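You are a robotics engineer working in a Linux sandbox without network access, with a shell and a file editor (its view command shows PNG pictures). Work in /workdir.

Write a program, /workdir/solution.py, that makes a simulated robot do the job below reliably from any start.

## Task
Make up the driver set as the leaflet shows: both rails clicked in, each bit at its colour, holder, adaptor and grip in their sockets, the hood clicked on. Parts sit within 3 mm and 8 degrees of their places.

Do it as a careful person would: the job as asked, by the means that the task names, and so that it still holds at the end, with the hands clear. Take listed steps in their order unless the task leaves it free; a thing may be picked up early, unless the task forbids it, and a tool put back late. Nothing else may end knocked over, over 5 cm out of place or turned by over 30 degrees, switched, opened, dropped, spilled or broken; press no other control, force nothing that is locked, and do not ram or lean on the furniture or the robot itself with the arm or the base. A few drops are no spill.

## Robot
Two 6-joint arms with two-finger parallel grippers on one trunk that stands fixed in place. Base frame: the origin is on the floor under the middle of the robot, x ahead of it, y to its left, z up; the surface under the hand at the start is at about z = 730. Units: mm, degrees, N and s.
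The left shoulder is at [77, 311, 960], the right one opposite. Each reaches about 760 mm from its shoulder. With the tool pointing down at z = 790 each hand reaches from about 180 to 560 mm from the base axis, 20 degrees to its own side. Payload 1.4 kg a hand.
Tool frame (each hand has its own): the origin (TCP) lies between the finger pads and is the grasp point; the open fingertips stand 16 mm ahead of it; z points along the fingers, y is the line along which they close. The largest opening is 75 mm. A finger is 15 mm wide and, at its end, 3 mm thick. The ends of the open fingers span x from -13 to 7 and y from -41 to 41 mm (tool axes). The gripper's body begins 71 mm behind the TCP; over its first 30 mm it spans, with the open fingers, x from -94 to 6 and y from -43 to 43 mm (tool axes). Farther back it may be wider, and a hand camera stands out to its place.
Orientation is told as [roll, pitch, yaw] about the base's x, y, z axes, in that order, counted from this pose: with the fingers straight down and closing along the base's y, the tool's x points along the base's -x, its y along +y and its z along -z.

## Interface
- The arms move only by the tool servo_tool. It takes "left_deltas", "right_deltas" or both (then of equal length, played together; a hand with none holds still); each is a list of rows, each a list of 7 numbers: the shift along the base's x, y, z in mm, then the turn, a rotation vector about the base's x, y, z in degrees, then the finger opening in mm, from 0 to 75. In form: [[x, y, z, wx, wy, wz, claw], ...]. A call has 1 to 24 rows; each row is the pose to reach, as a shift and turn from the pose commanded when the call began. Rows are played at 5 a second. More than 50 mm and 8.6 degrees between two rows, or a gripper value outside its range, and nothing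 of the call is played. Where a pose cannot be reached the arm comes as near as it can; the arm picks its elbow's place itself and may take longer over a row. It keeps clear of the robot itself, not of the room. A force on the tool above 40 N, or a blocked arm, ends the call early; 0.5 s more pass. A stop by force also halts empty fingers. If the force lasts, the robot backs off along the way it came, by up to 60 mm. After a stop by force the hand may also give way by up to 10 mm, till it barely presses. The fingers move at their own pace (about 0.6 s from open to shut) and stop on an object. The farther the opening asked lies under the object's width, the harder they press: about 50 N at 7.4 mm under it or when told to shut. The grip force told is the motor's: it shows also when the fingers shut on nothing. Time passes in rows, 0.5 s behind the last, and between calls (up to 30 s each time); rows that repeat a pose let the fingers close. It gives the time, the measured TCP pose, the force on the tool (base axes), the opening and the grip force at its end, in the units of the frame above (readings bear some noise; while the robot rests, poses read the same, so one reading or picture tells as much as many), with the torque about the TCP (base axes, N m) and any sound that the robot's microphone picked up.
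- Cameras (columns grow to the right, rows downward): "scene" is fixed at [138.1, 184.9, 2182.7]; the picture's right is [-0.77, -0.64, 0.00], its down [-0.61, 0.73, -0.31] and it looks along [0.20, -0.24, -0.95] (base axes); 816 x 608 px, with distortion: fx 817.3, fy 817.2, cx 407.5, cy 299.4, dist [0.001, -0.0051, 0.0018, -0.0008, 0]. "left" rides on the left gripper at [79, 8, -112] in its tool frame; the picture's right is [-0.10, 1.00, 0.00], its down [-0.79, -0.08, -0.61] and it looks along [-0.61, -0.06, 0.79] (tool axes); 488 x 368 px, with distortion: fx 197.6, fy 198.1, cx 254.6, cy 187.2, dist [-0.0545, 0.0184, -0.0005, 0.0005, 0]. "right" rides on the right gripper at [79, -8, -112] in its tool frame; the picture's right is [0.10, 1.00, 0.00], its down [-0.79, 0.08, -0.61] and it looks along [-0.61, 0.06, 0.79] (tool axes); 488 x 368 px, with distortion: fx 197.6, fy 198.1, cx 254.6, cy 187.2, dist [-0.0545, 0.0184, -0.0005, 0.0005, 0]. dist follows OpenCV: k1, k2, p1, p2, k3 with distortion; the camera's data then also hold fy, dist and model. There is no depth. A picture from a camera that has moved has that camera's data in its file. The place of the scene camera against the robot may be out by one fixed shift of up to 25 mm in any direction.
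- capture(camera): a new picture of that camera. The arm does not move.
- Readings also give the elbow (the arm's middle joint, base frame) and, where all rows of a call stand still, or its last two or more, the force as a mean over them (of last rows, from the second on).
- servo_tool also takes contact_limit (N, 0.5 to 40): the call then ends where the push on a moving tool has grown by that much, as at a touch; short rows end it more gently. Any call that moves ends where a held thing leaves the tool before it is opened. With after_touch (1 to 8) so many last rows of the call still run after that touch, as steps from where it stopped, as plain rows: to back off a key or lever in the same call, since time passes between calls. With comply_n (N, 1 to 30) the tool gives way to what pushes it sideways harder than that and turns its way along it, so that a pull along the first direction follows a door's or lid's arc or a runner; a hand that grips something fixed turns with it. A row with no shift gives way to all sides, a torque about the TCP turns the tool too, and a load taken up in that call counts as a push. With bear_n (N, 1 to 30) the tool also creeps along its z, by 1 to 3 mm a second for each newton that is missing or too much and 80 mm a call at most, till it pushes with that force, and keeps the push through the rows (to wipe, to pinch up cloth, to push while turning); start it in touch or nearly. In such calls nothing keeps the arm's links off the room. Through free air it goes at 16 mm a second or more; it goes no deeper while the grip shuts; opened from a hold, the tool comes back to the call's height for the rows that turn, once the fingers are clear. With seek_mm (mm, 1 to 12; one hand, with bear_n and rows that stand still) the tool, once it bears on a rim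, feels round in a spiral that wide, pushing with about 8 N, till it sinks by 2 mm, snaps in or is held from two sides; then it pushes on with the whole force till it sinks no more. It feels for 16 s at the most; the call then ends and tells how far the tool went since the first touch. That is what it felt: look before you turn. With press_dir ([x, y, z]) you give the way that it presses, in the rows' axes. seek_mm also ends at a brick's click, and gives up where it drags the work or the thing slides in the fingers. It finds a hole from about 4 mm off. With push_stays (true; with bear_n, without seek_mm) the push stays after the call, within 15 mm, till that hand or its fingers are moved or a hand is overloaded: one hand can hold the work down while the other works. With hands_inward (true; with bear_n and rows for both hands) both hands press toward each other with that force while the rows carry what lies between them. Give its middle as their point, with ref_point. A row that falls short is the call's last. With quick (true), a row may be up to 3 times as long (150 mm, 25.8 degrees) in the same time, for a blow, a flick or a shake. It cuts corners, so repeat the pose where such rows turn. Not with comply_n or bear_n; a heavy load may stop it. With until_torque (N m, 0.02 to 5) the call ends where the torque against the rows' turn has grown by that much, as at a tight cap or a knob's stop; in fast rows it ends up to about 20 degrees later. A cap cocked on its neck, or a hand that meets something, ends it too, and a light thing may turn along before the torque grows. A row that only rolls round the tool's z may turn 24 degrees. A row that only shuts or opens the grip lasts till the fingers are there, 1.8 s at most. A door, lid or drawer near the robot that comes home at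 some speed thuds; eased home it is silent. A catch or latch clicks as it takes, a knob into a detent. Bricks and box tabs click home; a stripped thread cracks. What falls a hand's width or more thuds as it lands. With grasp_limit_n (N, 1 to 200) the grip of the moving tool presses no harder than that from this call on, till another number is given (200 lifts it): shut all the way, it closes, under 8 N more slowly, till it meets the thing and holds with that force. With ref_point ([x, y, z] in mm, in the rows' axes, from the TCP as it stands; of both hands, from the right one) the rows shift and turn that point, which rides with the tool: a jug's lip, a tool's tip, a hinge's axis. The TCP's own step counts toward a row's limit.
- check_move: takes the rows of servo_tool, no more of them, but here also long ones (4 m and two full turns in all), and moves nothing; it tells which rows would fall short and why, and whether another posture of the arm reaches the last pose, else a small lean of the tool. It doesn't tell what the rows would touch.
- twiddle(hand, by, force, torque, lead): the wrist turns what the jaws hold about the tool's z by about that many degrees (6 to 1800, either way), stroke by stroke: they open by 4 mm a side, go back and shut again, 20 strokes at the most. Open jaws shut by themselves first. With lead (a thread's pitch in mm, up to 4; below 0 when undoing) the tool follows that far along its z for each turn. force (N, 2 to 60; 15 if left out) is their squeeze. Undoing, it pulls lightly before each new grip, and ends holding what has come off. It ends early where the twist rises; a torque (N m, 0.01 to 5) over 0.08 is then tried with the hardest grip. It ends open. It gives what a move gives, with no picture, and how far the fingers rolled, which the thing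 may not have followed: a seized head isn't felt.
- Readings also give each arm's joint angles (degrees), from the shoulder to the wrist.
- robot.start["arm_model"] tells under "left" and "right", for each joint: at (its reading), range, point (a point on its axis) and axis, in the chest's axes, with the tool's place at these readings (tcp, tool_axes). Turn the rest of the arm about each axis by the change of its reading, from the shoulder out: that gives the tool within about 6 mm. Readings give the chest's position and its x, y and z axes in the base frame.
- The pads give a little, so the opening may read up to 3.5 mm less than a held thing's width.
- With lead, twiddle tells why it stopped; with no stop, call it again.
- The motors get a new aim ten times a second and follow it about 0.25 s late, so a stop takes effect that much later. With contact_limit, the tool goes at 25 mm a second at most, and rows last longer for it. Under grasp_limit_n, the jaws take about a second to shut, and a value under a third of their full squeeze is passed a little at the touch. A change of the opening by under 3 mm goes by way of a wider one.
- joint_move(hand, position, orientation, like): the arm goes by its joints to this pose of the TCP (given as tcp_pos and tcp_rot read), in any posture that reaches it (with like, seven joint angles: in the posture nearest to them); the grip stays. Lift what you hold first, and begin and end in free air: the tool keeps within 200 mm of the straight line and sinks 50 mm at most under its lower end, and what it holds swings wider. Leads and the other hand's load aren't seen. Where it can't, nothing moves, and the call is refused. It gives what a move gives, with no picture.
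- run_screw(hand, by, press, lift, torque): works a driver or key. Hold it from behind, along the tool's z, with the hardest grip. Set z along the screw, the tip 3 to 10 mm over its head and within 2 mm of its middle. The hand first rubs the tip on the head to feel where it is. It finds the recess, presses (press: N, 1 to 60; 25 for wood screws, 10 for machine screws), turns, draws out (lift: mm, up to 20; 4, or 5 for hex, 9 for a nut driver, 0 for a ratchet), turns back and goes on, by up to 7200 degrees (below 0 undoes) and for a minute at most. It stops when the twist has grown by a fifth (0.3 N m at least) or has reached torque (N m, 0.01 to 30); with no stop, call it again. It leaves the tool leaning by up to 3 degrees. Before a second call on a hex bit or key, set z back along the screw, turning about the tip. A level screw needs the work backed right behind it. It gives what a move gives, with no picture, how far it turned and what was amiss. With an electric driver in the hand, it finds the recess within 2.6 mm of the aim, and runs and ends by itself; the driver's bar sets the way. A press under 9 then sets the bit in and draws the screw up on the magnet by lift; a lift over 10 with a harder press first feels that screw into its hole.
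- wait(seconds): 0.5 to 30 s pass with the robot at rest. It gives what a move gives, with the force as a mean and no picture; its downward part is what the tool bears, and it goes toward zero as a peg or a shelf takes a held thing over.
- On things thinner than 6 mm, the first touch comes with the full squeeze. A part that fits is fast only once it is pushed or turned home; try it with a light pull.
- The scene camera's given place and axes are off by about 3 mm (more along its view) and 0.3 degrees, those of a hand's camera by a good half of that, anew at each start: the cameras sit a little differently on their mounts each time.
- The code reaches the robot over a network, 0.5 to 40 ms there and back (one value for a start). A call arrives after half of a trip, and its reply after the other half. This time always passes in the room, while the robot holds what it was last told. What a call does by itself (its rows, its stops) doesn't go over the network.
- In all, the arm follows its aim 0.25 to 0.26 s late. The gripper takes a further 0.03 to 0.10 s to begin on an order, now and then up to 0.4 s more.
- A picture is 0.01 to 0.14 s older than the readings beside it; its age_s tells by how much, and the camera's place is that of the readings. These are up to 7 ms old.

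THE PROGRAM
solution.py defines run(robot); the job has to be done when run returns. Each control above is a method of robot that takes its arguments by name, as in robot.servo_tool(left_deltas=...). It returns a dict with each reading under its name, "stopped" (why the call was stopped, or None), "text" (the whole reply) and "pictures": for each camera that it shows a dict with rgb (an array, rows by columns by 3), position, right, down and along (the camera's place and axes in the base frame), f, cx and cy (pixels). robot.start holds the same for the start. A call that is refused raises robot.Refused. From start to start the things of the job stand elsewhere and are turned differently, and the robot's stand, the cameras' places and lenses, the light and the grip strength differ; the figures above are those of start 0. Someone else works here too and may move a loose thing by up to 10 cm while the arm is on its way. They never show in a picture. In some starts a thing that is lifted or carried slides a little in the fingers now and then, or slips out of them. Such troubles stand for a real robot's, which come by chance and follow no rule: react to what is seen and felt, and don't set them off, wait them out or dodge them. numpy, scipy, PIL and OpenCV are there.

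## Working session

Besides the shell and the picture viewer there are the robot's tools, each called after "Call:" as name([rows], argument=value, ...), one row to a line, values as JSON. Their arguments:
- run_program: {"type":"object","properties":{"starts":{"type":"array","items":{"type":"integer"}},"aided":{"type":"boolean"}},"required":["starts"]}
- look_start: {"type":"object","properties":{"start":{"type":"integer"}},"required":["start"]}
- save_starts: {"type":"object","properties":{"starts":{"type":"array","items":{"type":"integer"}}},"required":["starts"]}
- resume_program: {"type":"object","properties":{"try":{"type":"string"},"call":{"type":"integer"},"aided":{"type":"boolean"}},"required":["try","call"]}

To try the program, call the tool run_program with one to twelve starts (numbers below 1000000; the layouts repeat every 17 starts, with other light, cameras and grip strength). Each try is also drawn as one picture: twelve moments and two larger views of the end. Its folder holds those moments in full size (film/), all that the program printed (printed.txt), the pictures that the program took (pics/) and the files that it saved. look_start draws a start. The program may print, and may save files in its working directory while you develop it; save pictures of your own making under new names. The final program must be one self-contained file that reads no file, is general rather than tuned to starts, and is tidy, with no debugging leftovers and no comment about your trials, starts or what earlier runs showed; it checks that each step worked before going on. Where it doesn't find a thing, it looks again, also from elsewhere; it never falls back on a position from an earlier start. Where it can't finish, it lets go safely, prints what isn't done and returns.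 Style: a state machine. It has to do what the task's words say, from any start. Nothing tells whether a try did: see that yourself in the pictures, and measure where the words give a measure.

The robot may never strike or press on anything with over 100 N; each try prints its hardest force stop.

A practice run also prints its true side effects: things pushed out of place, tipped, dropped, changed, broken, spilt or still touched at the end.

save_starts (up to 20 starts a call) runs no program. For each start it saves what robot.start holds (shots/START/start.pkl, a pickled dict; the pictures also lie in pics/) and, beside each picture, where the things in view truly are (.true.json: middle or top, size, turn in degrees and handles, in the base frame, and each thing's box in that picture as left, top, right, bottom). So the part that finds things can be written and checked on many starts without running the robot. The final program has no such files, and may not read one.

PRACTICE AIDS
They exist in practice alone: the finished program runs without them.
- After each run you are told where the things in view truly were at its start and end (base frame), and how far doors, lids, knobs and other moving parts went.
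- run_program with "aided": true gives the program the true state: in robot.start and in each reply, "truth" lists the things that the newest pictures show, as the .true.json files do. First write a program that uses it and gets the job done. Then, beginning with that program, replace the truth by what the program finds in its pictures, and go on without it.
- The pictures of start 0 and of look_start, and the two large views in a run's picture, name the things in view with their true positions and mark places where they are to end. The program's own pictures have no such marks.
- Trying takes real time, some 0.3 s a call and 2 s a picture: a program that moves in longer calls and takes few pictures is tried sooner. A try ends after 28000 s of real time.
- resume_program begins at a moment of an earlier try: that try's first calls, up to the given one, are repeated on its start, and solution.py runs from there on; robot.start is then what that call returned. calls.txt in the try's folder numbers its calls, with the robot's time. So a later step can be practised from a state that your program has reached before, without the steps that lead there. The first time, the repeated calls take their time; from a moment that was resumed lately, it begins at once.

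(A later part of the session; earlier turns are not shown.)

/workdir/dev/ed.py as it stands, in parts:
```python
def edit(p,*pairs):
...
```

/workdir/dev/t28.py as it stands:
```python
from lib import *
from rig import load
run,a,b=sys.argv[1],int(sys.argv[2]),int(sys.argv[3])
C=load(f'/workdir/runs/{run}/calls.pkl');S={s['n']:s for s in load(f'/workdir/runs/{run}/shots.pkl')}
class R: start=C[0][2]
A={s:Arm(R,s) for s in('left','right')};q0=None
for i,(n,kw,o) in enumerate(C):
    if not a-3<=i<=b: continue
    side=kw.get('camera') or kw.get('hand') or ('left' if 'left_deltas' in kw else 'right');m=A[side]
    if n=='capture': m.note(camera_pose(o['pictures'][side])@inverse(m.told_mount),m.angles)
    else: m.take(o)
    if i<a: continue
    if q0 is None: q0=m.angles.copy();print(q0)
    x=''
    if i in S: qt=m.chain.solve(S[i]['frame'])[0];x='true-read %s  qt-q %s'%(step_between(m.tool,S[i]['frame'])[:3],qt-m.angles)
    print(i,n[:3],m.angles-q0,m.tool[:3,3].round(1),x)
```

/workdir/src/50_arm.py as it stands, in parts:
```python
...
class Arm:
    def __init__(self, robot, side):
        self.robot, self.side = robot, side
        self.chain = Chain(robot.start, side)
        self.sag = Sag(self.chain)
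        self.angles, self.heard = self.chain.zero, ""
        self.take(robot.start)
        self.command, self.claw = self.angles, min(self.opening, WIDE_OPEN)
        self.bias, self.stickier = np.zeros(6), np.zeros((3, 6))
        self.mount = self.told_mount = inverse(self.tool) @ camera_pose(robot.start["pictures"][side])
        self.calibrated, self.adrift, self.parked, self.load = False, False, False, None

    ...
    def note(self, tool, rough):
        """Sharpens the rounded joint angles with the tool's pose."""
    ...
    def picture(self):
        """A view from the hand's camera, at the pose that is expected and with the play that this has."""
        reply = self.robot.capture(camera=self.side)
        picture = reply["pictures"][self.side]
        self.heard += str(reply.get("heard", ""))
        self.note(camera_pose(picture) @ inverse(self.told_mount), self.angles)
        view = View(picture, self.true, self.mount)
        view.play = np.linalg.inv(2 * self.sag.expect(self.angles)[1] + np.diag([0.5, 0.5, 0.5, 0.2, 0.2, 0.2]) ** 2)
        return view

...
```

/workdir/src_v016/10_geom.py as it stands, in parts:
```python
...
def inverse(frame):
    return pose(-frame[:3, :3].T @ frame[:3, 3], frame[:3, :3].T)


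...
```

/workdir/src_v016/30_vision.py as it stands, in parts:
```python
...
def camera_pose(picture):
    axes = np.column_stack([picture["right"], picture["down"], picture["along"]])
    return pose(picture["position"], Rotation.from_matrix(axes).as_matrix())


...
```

```bash
cd /workdir && cat src/30_vision.py src/32_relief.py
```

```text
# ---------------------------------------------------------------------------------------------
# Vision: the edges of the models are matched to the edges in a picture.
# ---------------------------------------------------------------------------------------------

TAP = 0.5                                   # spacing of the readings across an edge, px
TAPS = (np.arange(16) - 7.5) * TAP
NEAR = 15.0                                 # nothing closer to a camera is looked at
GAMMA = 2.2                                 # of the cameras


def slope_filter(count, blur):
    """Takes readings across an edge to their blurred slope."""
    gaps = (np.arange(count - 1)[:, None] - np.arange(count - 1)[None, :]) * TAP
    smooth = np.exp(-0.5 * (gaps / blur) ** 2) * TAP / (blur * np.sqrt(2 * np.pi))
    return (smooth @ np.diff(np.eye(count), axis=0) / TAP).astype(np.float32)


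def as_light(colours):
    """Runs of colours as amounts of light, in which a lens blurs evenly, on about their own scale."""
    level = colours.mean(axis=(-2, -1), keepdims=True) + 8
    return level / GAMMA * ((colours + 8) / level) ** GAMMA


class View:
    """An undistorted picture. Its camera sits at mount on a carrier (a tool) whose pose is frame."""

    def __init__(self, picture, frame=None, mount=None):
        lens = np.array([[picture["f"], 0, picture["cx"]], [0, picture.get("fy", picture["f"]), picture["cy"]],
                         [0, 0, 1]])
        rows, columns = picture["rgb"].shape[:2]
        self.f, self.centre = float(picture["f"]), np.array([picture["cx"] + 16.0, picture["cy"] + 12.0])
        plain = np.array([[self.f, 0, self.centre[0]], [0, self.f, self.centre[1]], [0, 0, 1]])
        mx, my = cv2.initUndistortRectifyMap(lens, np.asarray(picture.get("dist", np.zeros(5)), float), None,
                                             plain, (columns + 32, rows + 24), cv2.CV_32FC1)
        self.image = cv2.remap(picture["rgb"].astype(np.float32), mx, my, cv2.INTER_CUBIC,
                               borderMode=cv2.BORDER_REPLICATE).clip(0, 255)
        self.valid = (mx > 4) & (my > 4) & (mx < columns - 5) & (my < rows - 5)
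        self.frame = camera_pose(picture) if frame is None else frame
        self.mount = np.eye(4) if mount is None else mount
        self.play, self.blurred = None, {}

    @property
    def camera(self):
        return self.frame @ self.mount

    def fixed(self):
        view = copy.copy(self)
        view.play = None
        return view

    def placing(self, body):
        """The pose of a body in the camera's frame."""
        return inverse(self.mount if body.on_hand else self.camera) @ body.frame

    def pixels(self, points):
        return points[..., :2] / np.maximum(points[..., 2:], NEAR) * self.f + self.centre

    def project(self, points):
        return self.pixels(carry(inverse(self.camera), points))

    def inside(self, pixels):
        at = np.clip(np.round(pixels), 0, np.array(self.valid.shape[::-1]) - 1).astype(int)
        return self.valid[at[..., 1], at[..., 0]]

    def read(self, pixels, image=None):
        grid = pixels.astype(np.float32)
        return cv2.remap(self.image if image is None else image, grid[..., 0], grid[..., 1], cv2.INTER_LINEAR,
                         borderMode=cv2.BORDER_REPLICATE)

    def slopes(self, blur):
        """The picture's slopes to the right and downward, scaled so that a clear edge has length 1."""
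        if blur not in self.blurred:
            soft = cv2.GaussianBlur(self.image, (0, 0), blur)
            both = np.dstack([cv2.Sobel(soft, cv2.CV_32F, 1, 0), cv2.Sobel(soft, cv2.CV_32F, 0, 1)]) / 8
            size = np.sqrt(np.sum(both ** 2, axis=2, keepdims=True))
            self.blurred[blur] = both / (size + 7.0 / blur) * self.valid[..., None]
        return self.blurred[blur]

    def ground(self, pixels, height):
        """Where the rays of these pixels meet a level plane."""
        flat = (np.asarray(pixels, float) - self.centre) / self.f
        rays = np.concatenate([flat, np.ones(flat.shape[:-1] + (1,))], -1) @ self.camera[:3, :3].T
        return self.camera[:3, 3] + rays * (height - self.camera[2, 3]) / rays[..., 2:]

    def cast(self, bodies, pixels):
        """What the models show at these pixels: colour, depth, the body's number and its trust."""
        u, v = pixels.reshape(-1, 2).T.astype(np.float32)
        rays = np.c_[(u - self.centre[0]) / self.f, (v - self.centre[1]) / self.f, np.ones(len(u))]
        colour = np.tile(np.float32(UNKNOWN), (len(u), 1))
        depth, owner, trust = np.full(len(u), 1e5), np.full(len(u), -1), np.ones(len(u))
        for number, body in enumerate(bodies):
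            placing = self.placing(body)
            eye = inverse(placing)[:3, 3]
            corners = carry(placing, body.shape.corners)
            drawn, first = self.pixels(corners), body.shape.first_corner
            low, high = np.minimum.reduceat(drawn, first), np.maximum.reduceat(drawn, first)
            cut = np.minimum.reduceat(corners[:, 2], first) < NEAR
            low[cut], high[cut] = -1e5, 1e5
            wanted = ((np.maximum.reduceat(corners[:, 2], first) > NEAR) & (low[:, 0] < u.max())
                      & (high[:, 0] > u.min()) & (low[:, 1] < v.max()) & (high[:, 1] > v.min()))
            for k in np.flatnonzero(wanted):
                piece = body.shape.pieces[k]
                near = np.flatnonzero((u > low[k, 0]) & (u < high[k, 0]) & (v > low[k, 1]) & (v < high[k, 1]))
                if not len(near):
                    continue
                rate = (piece.normals @ placing[:3, :3].T) @ rays[near].T + 1e-12
                reach = (piece.offsets - piece.normals @ eye)[:, None] / rate
                entries = np.where(rate < 0, reach, -1e9)
                entry = entries.max(0)
                hit = (entry < np.where(rate > 0, reach, 1e9).min(0)) & (entry > 0) & (entry < depth[near])
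                near = near[hit]
                colour[near] = piece.colours[entries[:, hit].argmax(0)]
                depth[near], owner[near], trust[near] = entry[hit], number, piece.trust
        size = pixels.shape[:-1]
        return colour.reshape(size + (3,)), depth.reshape(size), owner.reshape(size), trust.reshape(size)


def camera_pose(picture):
    axes = np.column_stack([picture["right"], picture["down"], picture["along"]])
    return pose(picture["position"], Rotation.from_matrix(axes).as_matrix())


class Edges:
    """Points on the model edges that a view should show, with the change of colour across each."""

    def __init__(self, view, bodies, spacing=3.0):
        found = [self.along_edges(view, body, spacing) + (number,) for number, body in enumerate(bodies)
                 if body.used]
        local, seen, across, weight = (np.concatenate([f[k] for f in found]) for k in range(4))
        owner = np.concatenate([np.full(len(f[0]), f[4]) for f in found])
        keep = np.zeros(len(local), bool)
        slope = np.zeros((len(local), len(TAPS) - 1, 3), np.float32)
        pixels = view.pixels(seen)
        if len(local):
            colour, depth, shown, trust = view.cast(bodies, pixels[:, None] + TAPS[:, None] * across[:, None])
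            gap = np.abs(depth[:, 7:9] - seen[:, 2:]) < 1.0 + 2.0 * seen[:, 2:] / view.f
            keep = (gap & (shown[:, 7:9] == owner[:, None])).any(1) & (trust[:, 3:-3].min(1) > 0)
            keep &= np.linalg.norm(colour[:, 7] - colour[:, 8], axis=1) > 12
            slope = slope_filter(len(TAPS), 0.9) @ as_light(colour)
            slope *= np.exp(-0.5 * ((TAPS[1:] - TAP / 2) / 1.6) ** 2).astype(np.float32)[:, None]
        self.local, self.pixels, self.across = local[keep], pixels[keep], across[keep]
        self.weight, self.owner, self.slope = weight[keep], owner[keep], slope[keep]

    @staticmethod
    def along_edges(view, body, spacing):
        shape, placing = body.shape, view.placing(body)
        facing = (shape.normals @ inverse(placing)[:3, 3] > shape.offsets)[shape.faces]
        ends = carry(placing, shape.ends)
        drawn = (facing[:, 0] != facing[:, 1]) | (shape.sharp & facing[:, 0])
        drawn &= (shape.trust > 0) & (ends[:, :, 2].max(1) > NEAR)
        ends, trust = ends[drawn], shape.trust[drawn]
        run = ends[:, 1] - ends[:, 0]
        for k in (0, 1):
            behind = ends[:, k, 2] < NEAR
            ends[behind, k] += run[behind] * ((NEAR - ends[behind, k, 2]) / run[behind, 2])[:, None]
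        flat = view.pixels(ends)
        span = np.linalg.norm(flat[:, 1] - flat[:, 0], axis=1)
        gap = np.where(span > 150, 2.5 * spacing, spacing)
        counts = np.diff(np.floor(np.r_[0, np.cumsum(span / gap)] + 0.5)).astype(int)
        edge = np.repeat(np.arange(len(span)), counts)
        share = (np.arange(len(edge)) - np.repeat(np.cumsum(counts) - counts, counts) + 0.5) / counts[edge]
        near, far = (1 - share) / ends[edge, 0, 2], share / ends[edge, 1, 2]
        seen = (ends[edge, 0] * near[:, None] + ends[edge, 1] * far[:, None]) / (near + far)[:, None]
        across = unit(flat[:, 1] - flat[:, 0])[edge][:, ::-1] * [1, -1]
        keep = view.inside(view.pixels(seen))
        return carry(inverse(placing), seen[keep]), seen[keep], across[keep], trust[edge][keep]

    def match(self, view, reach):
        """For each point: how far across its edge the picture shows it, and how alike (0 to 1)."""
        steps = int(round(reach / TAP))
        line = (np.arange(len(TAPS) + 2 * steps) - 7.5 - steps) * TAP
        colour = view.read(self.pixels[:, None] + line[:, None] * self.across[:, None])
        slope = slope_filter(len(line), 0.5) @ as_light(colour)
        windows = np.lib.stride_tricks.sliding_window_view(slope, len(TAPS) - 1, axis=1)
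        wanted = self.slope / np.linalg.norm(self.slope, axis=(1, 2), keepdims=True)
        answer = np.einsum("nsct,ntc->ns", windows, wanted)
        taper = np.exp(-0.5 * ((TAPS[1:] - TAP / 2) / 2.2) ** 2)
        power = np.einsum("nsct,t->ns", windows ** 2, taper)
        floor = 4.0 + 0.12 * np.linalg.norm(self.slope, axis=(1, 2))[:, None]
        alike = answer / np.sqrt(power + floor ** 2)
        peaks = (answer[:, 1:-1] >= answer[:, :-2]) & (answer[:, 1:-1] >= answer[:, 2:])
        liking = np.where(peaks, alike[:, 1:-1] - 0.12 * (np.arange(1 - steps, steps) / steps) ** 2, -1)
        best, rows = liking.argmax(1) + 1, np.arange(len(liking))
        left, middle, right = (answer[rows, best + k] for k in (-1, 0, 1))
        fine = np.clip((right - left) / np.maximum(2 * (2 * middle - left - right), 1e-6), -0.5, 0.5)
        return (best - steps + fine) * TAP, np.where(liking.max(1) > -1, alike[rows, best], 0).clip(0, 1)

    def motion(self, view, bodies, free):
        """Where the points are drawn now, and how they move in the picture with each free pose."""
        seen = np.zeros((len(self.local), 3))
        moves = np.zeros((len(self.local), 3, 6 * len(free)))
        for number, body in enumerate(bodies):
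            rows = np.flatnonzero(self.owner == number)
            if not len(rows):
                continue
            seen[rows] = carry(view.placing(body), self.local[rows])
            placed = carry(body.frame, self.local[rows])
            back = (view.mount if body.on_hand else view.camera)[:3, :3].T
            for k, item in enumerate(free):
                if item is body or (item is view and not body.on_hand):
                    arm = np.radians(placed - item.frame[:3, 3])
                    spin = np.stack([np.cross(axis, arm) for axis in np.eye(3)], axis=2)
                    both = np.concatenate([np.broadcast_to(np.eye(3), spin.shape), spin], axis=2)
                    moves[rows, :, 6 * k:6 * k + 6] = back @ both * (1 if item is body else -1)
        depth = np.maximum(seen[:, 2], NEAR)[:, None, None]
        return view.pixels(seen), view.f * (moves[:, :2] - seen[:, :2, None] / depth * moves[:, 2:]) / depth


def stiffness(play):
    """Weights of a pose's prior, from six spreads or from a full matrix of weights."""
    play = np.asarray(play, float)
    return np.diag(1 / play ** 2) if play.ndim == 1 else play


def fit(views, bodies, reaches=(4.0, 2.0), priors=None):
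    """Moves the free views and bodies till the models' edges lie on those of the pictures."""
    free = [item for item in views + bodies if item.play is not None]
    priors = priors or {}
    priors = [priors.get(item, item.frame) for item in free]
    held = np.zeros((6 * len(free),) * 2)
    for k, item in enumerate(free):
        held[6 * k:6 * k + 6, 6 * k:6 * k + 6] = stiffness(item.play)
    normal = held
    for reach in reaches:
        found = []
        for view in views:
            edges = Edges(view, bodies)
            if len(edges.local):
                offset, alike = edges.match(view, reach)
                found.append((view, edges, np.sum(edges.pixels * edges.across, axis=1) + offset, alike))
        tally = np.zeros((len(bodies), 2))
        for width in np.linspace(reach + 0.5, max(0.4 * reach, 1.0), 4):
            normal = held.copy()
            pull = held @ np.concatenate([step_between(i.frame, p) for i, p in zip(free, priors)] or [[]])
            tally[:] = 0
            for view, edges, target, alike in found:
                pixels, moves = edges.motion(view, bodies, free)
                slope = np.einsum("nc,nck->nk", edges.across, moves)
                miss = target - np.sum(pixels * edges.across, axis=1)
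                good = np.clip((alike - 0.35) / 0.4, 0, 1)
                weight = edges.weight * good * np.clip(1 - (miss / width) ** 2, 0, 1) ** 2 / (0.5 * width) ** 2
                normal += slope.T @ (slope * weight[:, None])
                pull += slope.T @ (miss * weight)
                np.add.at(tally, edges.owner, edges.weight[:, None] * np.c_[np.ones(len(miss)),
                                                                            good * (np.abs(miss) < 1.0)])
            if free:
                for item, step in zip(free, np.linalg.solve(normal, pull).reshape(-1, 6)):
                    item.frame = nudged(item.frame, step)
    for body, (seen, matched) in zip(bodies, tally):
        body.seen, body.match = seen, matched / max(seen, 1e-6)
    if free:
        spread = np.linalg.inv(normal)
        for k, item in enumerate(free):
            item.spread = spread[6 * k:6 * k + 6, 6 * k:6 * k + 6]


def edge_score(slopes, edges, pixels):
    """For each guess of where the edge points are drawn: how well the picture agrees, up to 1."""
    wanted = unit(edges.slope.sum(1))
    wanted = np.c_[wanted * edges.across[:, :1], wanted * edges.across[:, 1:]] * edges.weight[:, None]
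    at = np.clip(pixels + 0.5, 0, np.array(slopes.shape[1::-1]) - 1).astype(np.int32)
    there = slopes.reshape(-1, 6)[at[..., 1] * slopes.shape[1] + at[..., 0]]
    return there.reshape(len(at), -1) @ wanted.ravel().astype(np.float32) / edges.weight.sum()


def search(view, bodies, item, rounds=(4.0, 2.5, 1.5), seed=0):
    """Tries many poses of one view or body within its play and keeps the one that fits best."""
    edges = Edges(view, bodies, spacing=6.0 if item is view else 2.5)
    if len(edges.local) < 8:
        return
    pixels, moves = edges.motion(view, bodies, [item])
    moves = moves.reshape(-1, 6).astype(np.float32)
    held = stiffness(item.play)
    chance = np.random.default_rng(seed)
    centre, scatter = np.zeros(6), np.linalg.inv(held) * 1.5
    for blur in rounds:
        slopes = view.slopes(blur)
        for _ in range(2):
            steps = np.vstack([centre, chance.multivariate_normal(centre, scatter, 500)])
            drawn = pixels.astype(np.float32) + (steps.astype(np.float32) @ moves.T).reshape(len(steps), -1, 2)
            score = edge_score(slopes, edges, drawn) - 0.002 * np.sum(steps @ held * steps, axis=1)
            best = steps[np.argsort(-score)[:20]]
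            centre, scatter = best[0], np.cov(best.T) + 0.05 * scatter
    item.frame = nudged(item.frame, centre)


def sweep(view, bodies, body, frames, blur):
    """Puts a body at that one of the frames at which its edges fit the picture best."""
    edges, slopes = Edges(view, bodies, spacing=6.0), view.slopes(blur)
    scores = [edge_score(slopes, edges, view.pixels(carry_each(inverse(view.camera) @ some, edges.local)))
              for some in np.array_split(frames, len(frames) // 1000 + 1)]
    body.frame = frames[np.concatenate(scores).argmax()]


# ---------------------------------------------------------------------------------------------
# Free room: a map of heights, and the hand as a cloud of points.
# ---------------------------------------------------------------------------------------------

TIP, TIP_HALF, TIP_THICK = 16.2, 7.3, 3.5   # a fingertip: ahead of the TCP, half its width, its thickness
TRUNK = 200.0, 850.0                        # how far forward and how high the robot's stand is kept clear
MARGINS = ((1, 0.2), (3, 2.5), (9, 8.0), (20, 18.0))        # grades of clearance: sideways, upward


class Relief:
    """How high things stand around the board, as it is and widened by each grade of clearance."""

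    def __init__(self, board, bodies):
        self.corner = np.r_[board.frame[:2, 3] - (400, 750), 0]
        self.height = np.full((850, 1500), board.frame[2, 3] - BOARD_THICK, np.float32)
        self.height[:max(int(TRUNK[0] - self.corner[0]), 0)] = TRUNK[1]
        for body in bodies:
            for piece in body.shape.bulk:
                self.add(piece, shifted(body.frame, -self.corner))
        grown, done, self.grades = self.height, 0, []
        for sideways, upward in MARGINS:
            size = (2 * (sideways - done) + 1,) * 2
            grown = cv2.dilate(grown, cv2.getStructuringElement(cv2.MORPH_ELLIPSE if sideways < 10 else 0, size))
            self.grades.append(grown + np.float32(upward))
            done = sideways
        self.grades = np.array(self.grades)

    def add(self, piece, frame):
        corners = carry(frame, piece.corners)
        low = np.clip(np.floor(corners[:, :2].min(0)), 0, self.height.shape).astype(int)
        high = np.clip(np.ceil(corners[:, :2].max(0)) + 1, 0, self.height.shape).astype(int)
        if (high <= low).any():
            return
        covered = np.zeros(high - low, np.uint8)
        cv2.fillConvexPoly(covered, cv2.convexHull(np.int32((corners[:, 1::-1] - low[::-1]) * 8)), 1, cv2.LINE_8, 3)
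        x, y = np.ogrid[low[0]:high[0], low[1]:high[1]]
        top = np.full(covered.shape, corners[:, 2].max())
        for normal, offset in zip(piece.normals @ frame[:3, :3].T, piece.offsets):
            if normal[2] > 0.3:
                top = np.minimum(top, (offset + normal @ frame[:3, 3] - normal[0] * x - normal[1] * y) / normal[2])
        patch = self.height[low[0]:high[0], low[1]:high[1]]
        np.maximum(patch, top, out=patch, where=covered > 0, casting="unsafe")

    def cells(self, points):
        at = np.clip(points[..., :2] - np.float32(self.corner[:2] - 0.5), 0, np.float32(self.height.shape) - 1)
        return at[..., 0].astype(np.int32), at[..., 1].astype(np.int32)

    def under(self, points):
        return self.height[self.cells(points)]

    def touches(self, points, grade):
        """Which points lack the clearance of their grade."""
        return points[..., 2] < self.grades[(grade, *self.cells(points))]

    def open_places(self, places, radius):
        """Which places have nothing but their own level within this distance."""
        near = lattice(*[np.arange(-radius, radius + 1, 3)] * 2, [0])
        heights = self.under(places[:, None] + near[np.linalg.norm(near, axis=1) <= radius])
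        return (heights.max(1) < places[:, 2] + 1) & (self.under(places) > places[:, 2] - 1)


def hand_cloud():
    """Points on the shut hand, how each moves with the opening, and the grade of clearance it needs."""
    points, sides, grades = [], [], []
    depths, fars, thicks = (-44.5, -12.2, 0, 10, TIP), (-60, -28.3, -17, -8.5, -TIP_HALF), (21.3, 7.3, 5, 3.6, TIP_THICK)
    for side, z in itertools.product((1, -1), (TIP, 12, 7, 2, -4, -12, -22, -33, -44.5)):
        far, thick = np.interp(z, depths, fars), np.interp(z, depths, thicks)
        across = np.linspace(TIP_HALF, far, 4 if z > 0 else 5)
        ring = [(x, side * thick, z) for x in across] + [(x, 0, z) for x in across[[0, -1]]]
        points, sides, grades = points + ring, sides + [side / 2] * len(ring), grades + [int(z < -5)] * len(ring)
    body = [(x, y, z) for x, y, z in lattice(np.linspace(-94, 8, 6), np.linspace(-46, 46, 5), (-64, -100))
            if abs(y) > 40 or abs(x + 43) > 45]
    body += [(50 * np.cos(a) - 44, 50 * np.sin(a), z) for a, z in lattice(np.arange(8) * np.pi / 4, (-140, -190, -240))]
    body += [(79, 0, -112) + turn(-EY * 37.6) @ corner for corner in lattice((-17, 17), (-25, 0, 25), (-22, 3))]
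    body += [(25, 0, -145), (55, 0, -135)]
    return (np.float32(points + body), np.float32(np.outer(sides + [0] * len(body), EY)),
            np.array(grades + [2] * len(body)))


HAND, HAND_SPREAD, HAND_GRADES = hand_cloud()


def hand_at(tools, openings):
    """The hand's cloud at each of these poses and openings."""
    return carry_each(tools, HAND + np.float32(openings).reshape(-1, 1, 1) * HAND_SPREAD)


def upward(tool):
    """The way out of a grasp: as steep as can be in the plane of the pads."""
    return unit(EZ - tool[2, 1] * tool[:3, 1])


def opened(tools, gap):
    """Where a hand with sloping jaws has to be so that its lower finger stays put as they open."""
    return shifted(tools, gap * np.clip(tools[..., 2:3, 1] / 0.25, -1, 1) * tools[..., :3, 1])
```

```bash
cd /workdir && cat src/34_kinds.py src/36_finder.py; cat dev/hooks.py dev/ed.py dev/show.sh
```

```text
# ---------------------------------------------------------------------------------------------
# The parts: how each kind can lie, be held and go into its place.
# ---------------------------------------------------------------------------------------------

def jaws_at(point, axes, drop):
    """The tool's pose when its pads hold a point and their lowest corner is that far below it."""
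    x, _, z = -upward(pose(axes=axes)) @ axes
    pad = 4.4 * x
    return pose(point - axes @ (pad, 0, (TIP * z + TIP_HALF * abs(x) - drop - pad * x) / z), axes)


class Grasps:
    """Ways to hold a part: the tool's pose on it, the jaws' width, a cost, whether the part may be seated
    so, and whether this is one of the plain ways that are reckoned with for taking it anew."""

    def __init__(self, rows):
        self.rows = list(rows)
        self.tools, self.widths, self.costs, self.final, self.plain = (np.array(column) for column in zip(*self.rows))

    def only(self, chosen):
        return Grasps(itertools.compress(self.rows, chosen))


class Part(Body):
    """A loose thing. In the case its foot goes to seat, passing the rim of its place at the height entry."""

    def __init__(self, name, shape, seat, entry):
        super().__init__(shape, None)
        self.name, self.seat, self.entry = name, pose(seat, turn(-90 * EZ)), entry
        self.middle, self.span = np.array([0, 0, shape.cloud[:, 2].max() / 2]), np.ptp(shape.cloud[:, 0])
        self.found = self.seated = self.askew = self.keyed = self.racked = False
        self.anchor = self.rail = self.lead_in = self.lost_at = None
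        self.misses, self.tries, self.searches = [], 0, 0
        self.free_shape = self.held_shape = shape

    @property
    def centre(self):
        return carry(self.frame, self.middle)

    def set_held(self, held):
        self.on_hand, self.shape = held, self.held_shape if held else self.free_shape

    def held_by(self, tool, final):
        """The grasp that the jaws end in when they shut at this pose on the part."""
        frame = self.squared(inverse(tool))
        return inverse(frame), self.breadth(frame), 0.0, final, False


class Peg(Part):
    """A round part that is held at its waist. lead_in: how far a six-sided foot goes in at any turn."""

    def __init__(self, name, shape, seat, entry, width, waist, lead_in=None):
        super().__init__(name, shape, seat, entry)
        self.width, self.waist, self.lead_in = width, waist, lead_in
        self.weights = np.array([1, 1, 0.25, 0.25, 0.25, 0.12 if lead_in else 0.02])
        self.lying = pose((-waist, 0, width / 2), turn(90 * EY))
        self.rests = [(np.eye(4), [0]), (self.lying, range(0, 360, 10))]

    def resting_play(self, frame, shift, spin):
        return np.array([shift, shift, 0.1, 0.3, 0.3, 0.01 if frame[2, 2] > 0.9 else spin])

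    def breadth(self, frame):
        return self.width

    def seats(self):
        """Turns about its axis at which it may go in."""
        return level_poses([(0, 0, 0)], range(0, 360, 60 if self.keyed else 20))

    def stages(self):
        """Poses in which it can rest, each with a pose from which it comes to rest so when it is let go."""
        return [(np.eye(4), np.eye(4)), (self.lying, self.lying)]

    def grasps(self):
        rows, radius = [], self.width / 2
        for heading, lean, drop in lattice(range(0, 360, 15), (-10, 0, 10, 20, 30, 40, 50), (9.5, 5.5)):
            tool = jaws_at((0, 0, self.waist), tool_axes(heading, lean), drop)
            rows.append((tool, self.width, 0.8 * (drop < 7), lean >= 0, drop > 7))
        for heading, lean, tilt, floor in lattice((0, 180), (-37, -33, -29, -25, -15, 0, 15, 25, 33, 38),
                                                  (0, 15, -15), (0.5, 2.8)):
            drop = (radius - floor - (radius + TIP_THICK) * abs(np.sin(np.radians(tilt)))) / np.cos(np.radians(tilt))
            if drop > 2.4:
                tool = jaws_at((0, 0, radius), turn(EX * tilt) @ tool_axes(heading, lean), drop)
                rows.append((inverse(self.lying) @ tool, self.width, 0.5 + max(5 - drop, 0), False, tilt == 0))
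        return Grasps(rows)

    def squared(self, frame):
        """A pose in the hand, made such as the shut jaws leave it."""
        waist, axis = carry(frame, (0, 0, self.waist)), frame[:3, 2]
        axes = turn(np.degrees(np.cross(axis, unit(axis * (1, 0, 1))))) @ frame[:3, :3]
        return pose(waist * (1, 0, 1) - axes[:, 2] * self.waist, axes)


class Block(Part):
    """A long box that is held across its width. floor: how far above its foot the fingers have to end."""

    def __init__(self, name, shape, seat, entry, size, floor, rolls=(0,)):
        super().__init__(name, shape, seat, entry)
        self.size, self.width, self.floor = size, size[1], floor
        self.weights = np.array([1, 0.8, 0.25, size[0] / 250, 0.3, size[0] / 140])
        self.faces = [self.rolled(roll) for roll in rolls]
        self.rests = [(face, np.arange(0, 360, 500 / size[0])) for face in self.faces[:2]]

    def rolled(self, angle):
        """Its pose on a floor when it is rolled about its length."""
        cos, sin = np.abs(turn(EX * angle)[1:, 1])
        axes = turn(EX * angle)
        return pose(EZ * (self.size[1] * sin + self.size[2] * cos) / 2 - axes @ self.middle, axes)

    def resting_play(self, frame, shift, spin):
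        return np.array([shift, shift, 0.1, 0.1, 0.1, spin * 50 / self.size[0]])

    def breadth(self, frame):
        """How wide it is between the jaws at this pose in the hand."""
        return self.size[1 + int(abs(frame[1, 2]) > abs(frame[1, 1]))]

    def seats(self):
        return level_poses([(0, 0, 0)], (0, 180))

    def stages(self):
        tipping = [(self.faces[0], self.rolled(roll)) for roll in (34, -34)[:len(self.faces) - 1]]
        return [(face, face) for face in self.faces] + tipping

    def grasps(self):
        rows, leans = [], (-12, 0, 10, 20, 28, 35) + (42,) * (self.size[2] < 30)
        for face in self.faces:
            upright = face is self.faces[0]
            wide, high = self.size[1:] if upright else self.size[:0:-1]
            level = {self.floor: 0.0, max(high - 26, 3.0): 0.0} if upright else {3.0: 0.0, high - 6.0: 0.7}
            for tilt in (0, 8, -8, 15, -15, 21, -21, 26, -26, 30, -30, 34, -34, 37, -37, 40, -40):
                cos, sin, side = np.cos(np.radians(tilt)), np.sin(np.radians(tilt)), np.copysign(0.5, tilt)
                ends = level if tilt == 0 else {max(high - (wide * abs(sin) + 11) / cos - 2, 0.4): 1.0}
                for (floor, cost), heading, lean, along in itertools.product(
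                        ends.items(), (0, 180), leans, (0, 9, -9, 18, -18, 33, -33)):
                    near = np.array([along, -side * wide, floor + TIP_THICK * abs(sin)])
                    rise = high - near[2]
                    width, overlap = wide * cos + rise * abs(sin), rise * cos - wide * abs(sin)
                    if overlap > 1.0 and width < 69:
                        tipped = turn(EX * tilt)
                        point = near + tipped @ (0, side * width, 4)
                        tool = jaws_at(point, tipped @ tool_axes(heading, lean), 4)
                        rows.append((inverse(face) @ tool, width, cost + (along / 24) ** 2 + 12 * sin ** 2 + 8 / overlap,
                                     upright and floor >= self.floor and abs(along) < 20,
                                     tilt == 0 and along == 0))
        return Grasps(rows)

    def squared(self, frame):
        """A pose in the hand, made such as the shut jaws leave it."""
        across = frame[:3, 1 + int(abs(frame[1, 2]) > abs(frame[1, 1]))]
        axes = turn(unit(np.cross(across, EY * across[1])) * angle_between(across, EY * across[1])) @ frame[:3, :3]
        return pose(carry(frame, self.middle) * (1, 0, 1) - axes @ self.middle, axes)


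def set_of_parts():
    """The parts in the leaflet's order."""
    parts = [Block("rail", rail_shape(), (RAIL_X, y, PLATE), 5.1, (88, 16, 14), 7.0, (0, 90, -90)) for y in (47, -47)]
    parts += [Peg(name + " bit", bit_shape(COLOURS[name]), (RAIL_X, y, 8), 12, 12, 31, 3) for name, y in BIT_PLACES.items()]
    parts.append(Peg("holder", holder_shape(), (SOCKET_X, 60, PLATE), 13, 12, 38, 2))
    for number, (bit, colours) in enumerate(zip(parts[2:], COLOURS.values())):
        bit.rail, bit.held_shape = parts[number // 4], held_bit_shape(colours)
    for peg in parts[2:]:
        peg.racked = True
    return parts + [Peg("adaptor", adaptor_shape(), (SOCKET_X, 0, PLATE), 13, 13, 29, 2),
                    Peg("grip", grip_shape(), (SOCKET_X, -60, PLATE), 11.6, 20, 26),
                    Block("hood", hood_shape(), (LIP_X, 0, PLATE), 6.2, (200, 58, 60), 34.0)]


# ---------------------------------------------------------------------------------------------
# Finding parts: first by colours that nothing known explains, then by their edges.
# ---------------------------------------------------------------------------------------------

SIGHT, CLOSE_SIGHT = 300.0, 250.0           # how far off a part is made out on open ground, and among other things
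LENIENT = np.float32([0.7, 0.55, 0.55, 0.55])       # a part's colours are less sure than the background's


def tones(colours):
    """Colours as brightness and tint, scaled so that 1 is a plain difference."""
    colours = np.float32(colours) + 10
    total = colours.sum(-1, keepdims=True)
    return np.concatenate([np.log(total) / 0.4, colours / total / 0.035], -1)


def apart(these, those):
    gap = these - those
    return np.sqrt(np.einsum("...c,...c->...", gap, gap))


class Finder:
    """What one view shows besides the known bodies, of which the board is the first."""

    def __init__(self, view, bodies, ground):
        self.view, self.bodies, self.ground, self.top = view, list(bodies), ground, bodies[0].frame[2, 3]
        self.holes = bodies[0].frame @ level_poses([hole + (0,) for hole in RACK_HOLES + STAND_HOLES], [-90])
        rows, columns = view.valid.shape
        self.grid = np.stack(np.meshgrid(np.arange(0, columns, 2.0), np.arange(0, rows, 2.0)), -1)
        drawn, _, owner, _ = view.cast(bodies, self.grid)
        soft = cv2.GaussianBlur(view.image, (0, 0), 0.7)
        coarse, valid = soft[::2, ::2], view.valid[::2, ::2]
        wood = valid & (drawn == WOOD).all(-1)
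        gain = np.median(coarse[wood], axis=0) / WOOD if wood.sum() > 300 else np.ones(3)
        table = valid & (owner < 0) & (apart(tones(coarse / gain), tones(UNKNOWN)) < 2)
        if table.sum() > 300:
            drawn[owner < 0] = np.median(coarse[table], axis=0) / gain
        self.tones, self.unlikes = tones(soft / gain), {}
        self.odd = apart(self.tones, tones(cv2.medianBlur(np.uint8(soft), 61) / gain))
        expected = tones(np.pad(drawn.repeat(2, 0).repeat(2, 1), ((2, 2), (2, 2), (0, 0)), "edge"))
        for down, right in itertools.product((0, 2, 4), repeat=2):
            self.odd = np.minimum(self.odd, apart(self.tones, expected[down:down + rows, right:right + columns]))
        self.open = view.valid & ~self.widened(np.isin(owner, [k for k, body in enumerate(bodies) if body.on_hand]))
        self.odd[self.widened(np.isin(owner, [k for k, body in enumerate(bodies)
                                              if isinstance(body, Part) and body.shape.bulk == body.shape.pieces]))] = 0
        self.known = Edges(view, bodies, 2.0)
        offset, alike = self.known.match(view, 2.0)
        self.confirmed = (alike > 0.6) & (np.abs(offset) < 1.2)

    def widened(self, mask):
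        """A mask on the coarse grid, as one on the picture with a small rim."""
        rows, columns = self.view.valid.shape
        return cv2.dilate(np.uint8(mask), np.ones((3, 3))).repeat(2, 0).repeat(2, 1)[:rows, :columns] > 0

    def unlike(self, colour):
        if tuple(colour) not in self.unlikes:
            self.unlikes[tuple(colour)] = apart(self.tones * LENIENT, tones(colour) * LENIENT).clip(0.6)
        return self.unlikes[tuple(colour)]

    def speaks_for(self, piece):
        """How much each pixel speaks for this piece. A thin red one shows only as a line of its tint."""
        if np.ptp(piece.corners, axis=0).min() < 2.5:
            line = cv2.morphologyEx(self.tones[..., 1] - self.tones[..., 2], cv2.MORPH_TOPHAT, np.ones((7, 7)))
            return cv2.dilate(3 * line * (self.odd > 0.25) - 1, np.ones((3, 3)))
        return np.minimum(self.odd, 2.5) - np.minimum(self.unlike(piece.colours[0]), self.unlike(piece.colours[-1]))

    def evidence(self, part):
        """Points inside the part, their pieces and weights, and each piece's picture of what speaks for it."""
        pieces = [piece for piece in part.shape.pieces if piece.trust > 0.5 and np.ptp(piece.corners, axis=0).min() > 1]
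        samples = [piece.samples() for piece in pieces]
        which = np.repeat(np.arange(len(pieces)), [len(points) for points in samples])
        weights = np.array([1.0 + (np.ptp(piece.corners, axis=0)[:2].min() > 11) for piece in pieces])[which]
        maps = np.clip([self.speaks_for(piece) for piece in pieces], -1, 1.5) * self.open
        return np.vstack(samples), which, weights / weights.sum(), maps

    def likeness(self, evidence, frames):
        """How well the colours fit the part at each frame, as far as it is in sight."""
        points, which, weights, maps = evidence
        pixels = self.view.pixels(carry_each(inverse(self.view.camera) @ frames, points))
        at = np.clip(pixels + 0.5, 0, np.float32(self.open.shape[::-1]) - 1).astype(np.int32)
        return maps[which, at[..., 1], at[..., 0]] @ weights / (self.open[at[..., 1], at[..., 0]] @ weights).clip(0.6)

    def guesses(self, part, evidence, floors):
        """The part in each of its rests at each pixel that has its colours."""
        points, which, weights, maps = evidence
        main = np.bincount(which, weights).argmax()
        anchor = points[which == main].mean(0)
        strength = cv2.blur(maps[main].clip(0), (5, 5))[::2, ::2]
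        rays = self.view.ground(self.grid, self.top + anchor[2] / 2) - self.view.camera[:3, 3]
        strength[(np.linalg.norm(rays, axis=-1) > SIGHT + 25) | (rays @ self.view.camera[:3, 2] < 0)] = 0
        pixels = self.grid[strength > max(0.15, np.sort(strength, axis=None)[-600])]
        for (rest, headings), (floor, within) in itertools.product(part.rests, floors):
            held = carry(rest, anchor)
            places = self.view.ground(pixels, self.top + floor + held[2]) - EZ * held[2]
            places = places[np.abs(self.ground.under(places) - self.top - floor) < within]
            for some in np.array_split(places, len(places) * len(headings) // 4000 + 1) if len(places) else []:
                yield level_poses(some, headings) @ shifted(rest, -held * (1, 1, 0))

    def settle(self, part, frame, evidence, in_hole=False):
        """Fits the part from this frame; on uneven ground also askew, if that fits clearly better."""
        cloud = carry(frame, part.shape.cloud)
        floor = cloud[:, 2].min()
        under = self.ground.under(cloud[cloud[:, 2] < floor + 5])
        others, trials = [body.backdrop() for body in self.bodies], []
        for askew in (False, True)[:1 + (not in_hole and np.abs(under - floor).max() > 4)]:
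            trial = Body(part.shape, frame, part.resting_play(frame, 0.7 if in_hole else 3, 6))
            trial.in_hole, trial.askew, trial.among = in_hole, askew, not in_hole and under.max() > self.top + 4
            if askew:
                trial.play = np.array([4, 4, 4, 9, 9, 6])
            if not in_hole:
                search(self.view, others + [trial], trial, rounds=(2.0, 1.2))
            fit([self.view], others + [trial], (2.5, 1.5))
            trial.colour = self.likeness(evidence, trial.frame[None])[0]
            trial.merit = trial.match + min(len(evidence[0]) / 50, 0.5) * np.clip(trial.colour, 0, 1) - 0.08 * askew
            trials.append(trial)
        return max(trials, key=lambda trial: trial.merit)

    def credible(self, part, trial):
        """Whether the fit is good, near and in plain sight, and the edges that it would hide are hidden indeed."""
        cloud = carry(trial.frame, part.shape.cloud)
        pixels = np.clip(self.view.project(cloud) + 0.5, 0, np.array(self.open.shape[::-1]) - 1).astype(int)
        trial.sight = self.open[pixels[:, 1], pixels[:, 0]].mean()
        reach = length(cloud.mean(0) - self.view.camera[:3, 3])
        hidden = np.all([self.view.cast([trial], self.known.pixels + side * self.known.across)[2] == 0
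                         for side in (-2, 2)], axis=0) if len(self.confirmed) else []
        trial.through = 0 if trial.in_hole else self.confirmed[hidden].sum() / (np.sum(hidden) + 4 + trial.seen / 10)
        trial.reach = reach  #D
        if trial.among and (trial.through > 0.25 or reach > CLOSE_SIGHT or trial.seen < 20):
            return False
        return (trial.sight > 0.7 and trial.through < 0.35 and reach < SIGHT and trial.seen > 8
                and trial.match > 0.25 + min(trial.seen, 100) / 300 and trial.merit > 0.7)

    def in_holes(self, part):
        """The best fit of a part in the holes of the racks."""
        if not part.lead_in:
            return None
        evidence, near = self.evidence(part), self.view.inside(self.view.project(self.holes[:, :3, 3]))
        scores = np.where(near, self.likeness(evidence, self.holes), -9)
        enough = 0.2 if len(evidence[0]) > 15 else -2           # few points tell nothing against it
        trials = [self.settle(part, hole, evidence, True) for hole in self.holes[scores > enough]]
        return max((trial for trial in trials if self.credible(part, trial)), key=lambda t: t.merit, default=None)

    def on_floors(self, part, anywhere=False):
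        """The best fit of a part on the table or the board, or also on what stands there."""
        if part.racked and not anywhere:
            return None
        evidence, best = self.evidence(part), None
        batches = list(self.guesses(part, evidence, [(-BOARD_THICK, 2), (0, 4)] + [(9, 6)] * anywhere))
        if not batches:
            return None
        frames, scores = np.concatenate(batches), np.concatenate([self.likeness(evidence, some) for some in batches])
        centres = carry_each(frames, [part.middle])[:, 0]
        for _ in range(6):
            k = scores.argmax()
            if scores[k] < (0.12 if best is None else 0.6 * best.colour):
                break
            trial = self.settle(part, frames[k], evidence)
            trial.credible = (anywhere or not trial.among) and self.credible(part, trial)
            if best is None:
                best = trial if trial.credible else None
            elif trial.merit > best.merit and (trial.credible or length(centres[k] - carry(best.frame, part.middle)) < 30):
                best = trial
            alike = np.abs(frames[:, 2, 2] - frames[k, 2, 2]) < 0.5
            scores[alike & (np.linalg.norm(centres - centres[k], axis=1) < 14)] = -1
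        return best if best and best.credible else None

    def assign(self, parts, sought=None):
        """The parts that this view shows, each with its fit. The surest has the first claim to a place."""
        parts = list(parts)
        for spot in (self.in_holes, lambda part: self.on_floors(part, part is sought)):
            fits = {part: spot(part) for part in parts}
            while any(fits.values()):
                part = max((part for part in fits if fits[part]), key=lambda part: fits[part].merit)
                best = fits.pop(part)
                parts.remove(part)
                yield part, best
                covered = self.widened(self.view.cast([best], self.grid)[2] == 0)
                self.odd[covered] = 0
                self.bodies.append(best)
                self.holes = self.holes[np.linalg.norm(self.holes[:, :3, 3] - best.frame[:3, 3], axis=1) > 4]
                for other, trial in fits.items():
                    if trial and covered[self.widened(self.view.cast([trial], self.grid)[2] == 0)].any():
                        fits[other] = spot(other)
import pickle,os,time,numpy as np
from rig import Rig,Replay
S=dict(out=None,rig=None,shots=None,t0=time.time(),quiet=False)
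def fmt(a):
    if isinstance(a,np.ndarray): return '['+' '.join('%.1f'%x if abs(x)>=1.5 else '%.2f'%x for x in a.ravel())+']'
    if isinstance(a,(float,np.floating)): return '%.2f'%a
    return str(a)
LIMIT=eval(open('/workdir/dev/limit.txt').read())
def halt():
    if S['out'] is None: return False
    r=S['rig'];return S.get('setbacks',0)>=LIMIT['setbacks'] or r.n>LIMIT['calls'] or time.time()-S['t0']>LIMIT['real'] or os.path.exists('/workdir/STOP')
def log(*a):
    if a and a[0]=='SETBACK': S['setbacks']=S.get('setbacks',0)+1
    if S['quiet']: return
    r=S['rig'];line=('%d '%r.n if r else '')+' '.join(fmt(x) for x in a)
    if S['out']: print(line,file=S['out'],flush=True)
    else: print(line)
def wrap(robot):
    if isinstance(robot,Replay): S['rig']=robot;return robot
    S['rig']=Rig(robot);S['out']=open('out.txt','w');S['shots']=open('shots.pkl','wb');return S['rig']
def shot(arm,view,bodies,placed):
    if S['out'] or S.get('verbose'): log('  look',arm.side[0],'LOST' if not placed else '','m',view.match,'n',int(view.seen),'a',view.attempt,('held %.2f'%arm.load.match) if arm.load is not None else '',truth(arm,view,bodies))
    if S['shots']:
        pickle.dump(dict(n=S['rig'].n,side=arm.side,frame=view.frame,mount=view.mount,opening=arm.opening,placed=placed,prior=arm.true,fixed=[b.frame for b in bodies[:3]],parts=[(b.name,b.frame,b.on_hand,b.used,b.seen,b.match) for b in bodies[4:]]),S['shots']);S['shots'].flush()
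def finish(): log('END cpu %.0f real %.0f'%(time.process_time(),time.time()-S['t0']))

TN={'rail':'bit rail','holder':'silver bit holder','adaptor':'gold socket adaptor','grip':'stubby grip','hood':'clear hood'}
def truth(arm,view,bodies):
    T=getattr(S['rig'],'last',{}).get('truth') or [];p=arm.load
    for t in T:
        if t['name']=='driver set board': S['board']=np.array(t['centre'])-(40,0,2)
    if p is None or 'board' not in S: return ''
    f=view.frame@p.frame;c=f[:3,:3]@p.middle+f[:3,3]-bodies[0].frame[:3,3];c=bodies[0].frame[:3,:3].T@c+S['board']
    E=[(np.array(t['centre'])-c,t) for t in T if t['name']==TN.get(p.name,p.name.replace(' bit',' collar bit'))]
    if not E: return ''
    e,t=min(E,key=lambda x:np.linalg.norm(x[0]));return 'TRUE-EST '+fmt(e)+' tilt %s/%.0f'%(t.get('tilt',0),np.degrees(np.arccos(min(f[2,2],1))))
def edit(p,*pairs):
    p='/workdir/src/'+p;s=open(p).read()
    for a,b in pairs:
        if isinstance(a,tuple):
            i=s.index(a[0]);j=s.index(a[1],i) if a[1] else len(s);s=s[:i]+b+s[j:]
        else:
            assert s.count(a)==1,(p,a,s.count(a));s=s.replace(a,b)
    open(p,'w').write(s)
#!/bin/bash
# show.sh RUN from to : compact log
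awk -v a=$2 -v b=$3 '$1>=a && $1<=b' /workdir/runs/$1/out.txt | grep -v -E 'CHOOSE|look . +m (0.[6-9].|1.00) n [0-9]* a 0 +$' | sed -E 's/  +/ /g; s/([ [-])0\.([0-9])/\1.\2/g; s/ a 0//; s/TRUE-EST/TE/' | cut -c1-140
```

```bash
cd /workdir && cat > /tmp/e1.py <<'E'
import sys; sys.path.insert(0,'/workdir/dev')
from ed import edit
edit('50_arm.py',
 ("self.mount = self.told_mount = inverse","self.mount = inverse"),
 ("        self.note(camera_pose(picture) @ inverse(self.told_mount), self.angles)\n",""))
E
python3 /tmp/e1.py; dev/show.sh 020_start13 60 135; python3 dev/t28.py 020_start13 96 126
```

```text
60 look l m .82 n 535 held .81 TE [-.16 -1.6 -.38] tilt 1/0
60 align [2.9 -1.6 -.87 .03 -.23 .25] .72
62 trimmed [.06 -.06 -.14 -.03 .14 -.11]
63 LET_GO rail left
67 found rail [-69.6 17.6 7.0] [.00 -.00 1.00] 1.36 .66 False False
67 APPROACH rail left
67 pick left l27 t0 True [82.0]
69 doubt rail 142.00 .65
69 found rail [-69.5 17.7 7.1] [.00 .00 1.00] 1.38 .65 False False
69 GRASP rail left
71 align [-.53 -.28 -.32 .02 -.04 -.21] .48
71 trimmed [-.37 -.19 -.22 .01 -.01 -.03]
72 shut 14.70 [6.8 -.00 24.7]
74 look l m .94 n 476 held .89 TE [-.15 .44 -.55] tilt 0/0
74 CARRY rail left
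74 way 1.51 seat l28 t0 [35.0]
76 look l m .82 n 543 held .78 TE [-.53 -.59 -.88] tilt 0/0
77 LINE_UP rail left
78 look l m .82 n 557 held .90 TE [.36 .00 -.34] tilt 0/0
78 align [3.0 1.14 -.34 .02 -.33 .15] 3.23
81 trimmed [.25 .03 -.04 -.05 .05 -.06]
82 look l m .84 n 554 held .92 TE [.10 .24 -.17] tilt 0/0
82 align [1.6 .38 -.16 -.11 -.05 -.08] 1.68
84 trimmed [.02 .01 -.05 -.01 .05 -.01]
85 look l m .82 n 548 held .93 TE [-.11 .09 -.14] tilt 0/0
85 align [1.36 .25 -.14 -.12 .04 .06] 1.42
89 trimmed [-.03 -.06 .00 -.00 .04 -.19]
90 dip -> [-.01 .07 4.3 .28 .19 .26]
90 CLICK_IN rail left
92 look l m .82 n 522 held .89 TE [-.42 -.21 -.06] tilt 0/0
92 push 4.83 2 .00 -> [.38 .39 .16 -.08 .04 .18] [-1.20 .70 6.1] snap
92 LET_GO rail left
96 check rail [.33 -.03 -.46 -.31 .40 .08] 135.00 .94
96 APPROACH rail left
96 pick right l35 t0 True [17.0]
100 GRASP rail right
102 align [-8.0 -.70 -10.1 .09 1.9 1.39] 9.07
104 trimmed [.36 .13 -.69 -.02 -.04 .16]
105 align [-.49 -.43 2.1 -.10 -.10 1.22] 1.56
113 trimmed [.48 .07 .86 .45 .02 .07]
114 shut 15.00 [15.2 -.00 18.5]
115 SETBACK the hand fell short
115 RECOVER rail right
118 SETBACK the hand fell short
118 RECOVER rail right
121 SETBACK stopped in row 5 (right hand): the force on the tool passed its limit at 40 N (the readings are from after the stop); the comman
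121 RECOVER rail right
124 SETBACK stopped in row 9 (right hand): the force on the tool passed its limit at 40 N (the readings are from after the stop); the comman
124 RECOVER rail right
127 SETBACK stopped in row 6 (right hand): the force on the tool passed its limit at 40 N (the readings are from after the stop); the comman
127 RECOVER rail right
130 SETBACK stopped in row 10 (right hand): the force on the tool passed its limit at 40 N (the readings are from after the stop); the comma
130 END cpu 27 real 240Traceback (most recent call last):
  File "/workdir/dev/t28.py", line 10, in <module>
    if n=='capture': m.note(camera_pose(o['pictures'][side])@inverse(m.told_mount),m.angles)
                                                                     ^^^^^^^^^^^^
AttributeError: 'Arm' object has no attribute 'told_mount'
```

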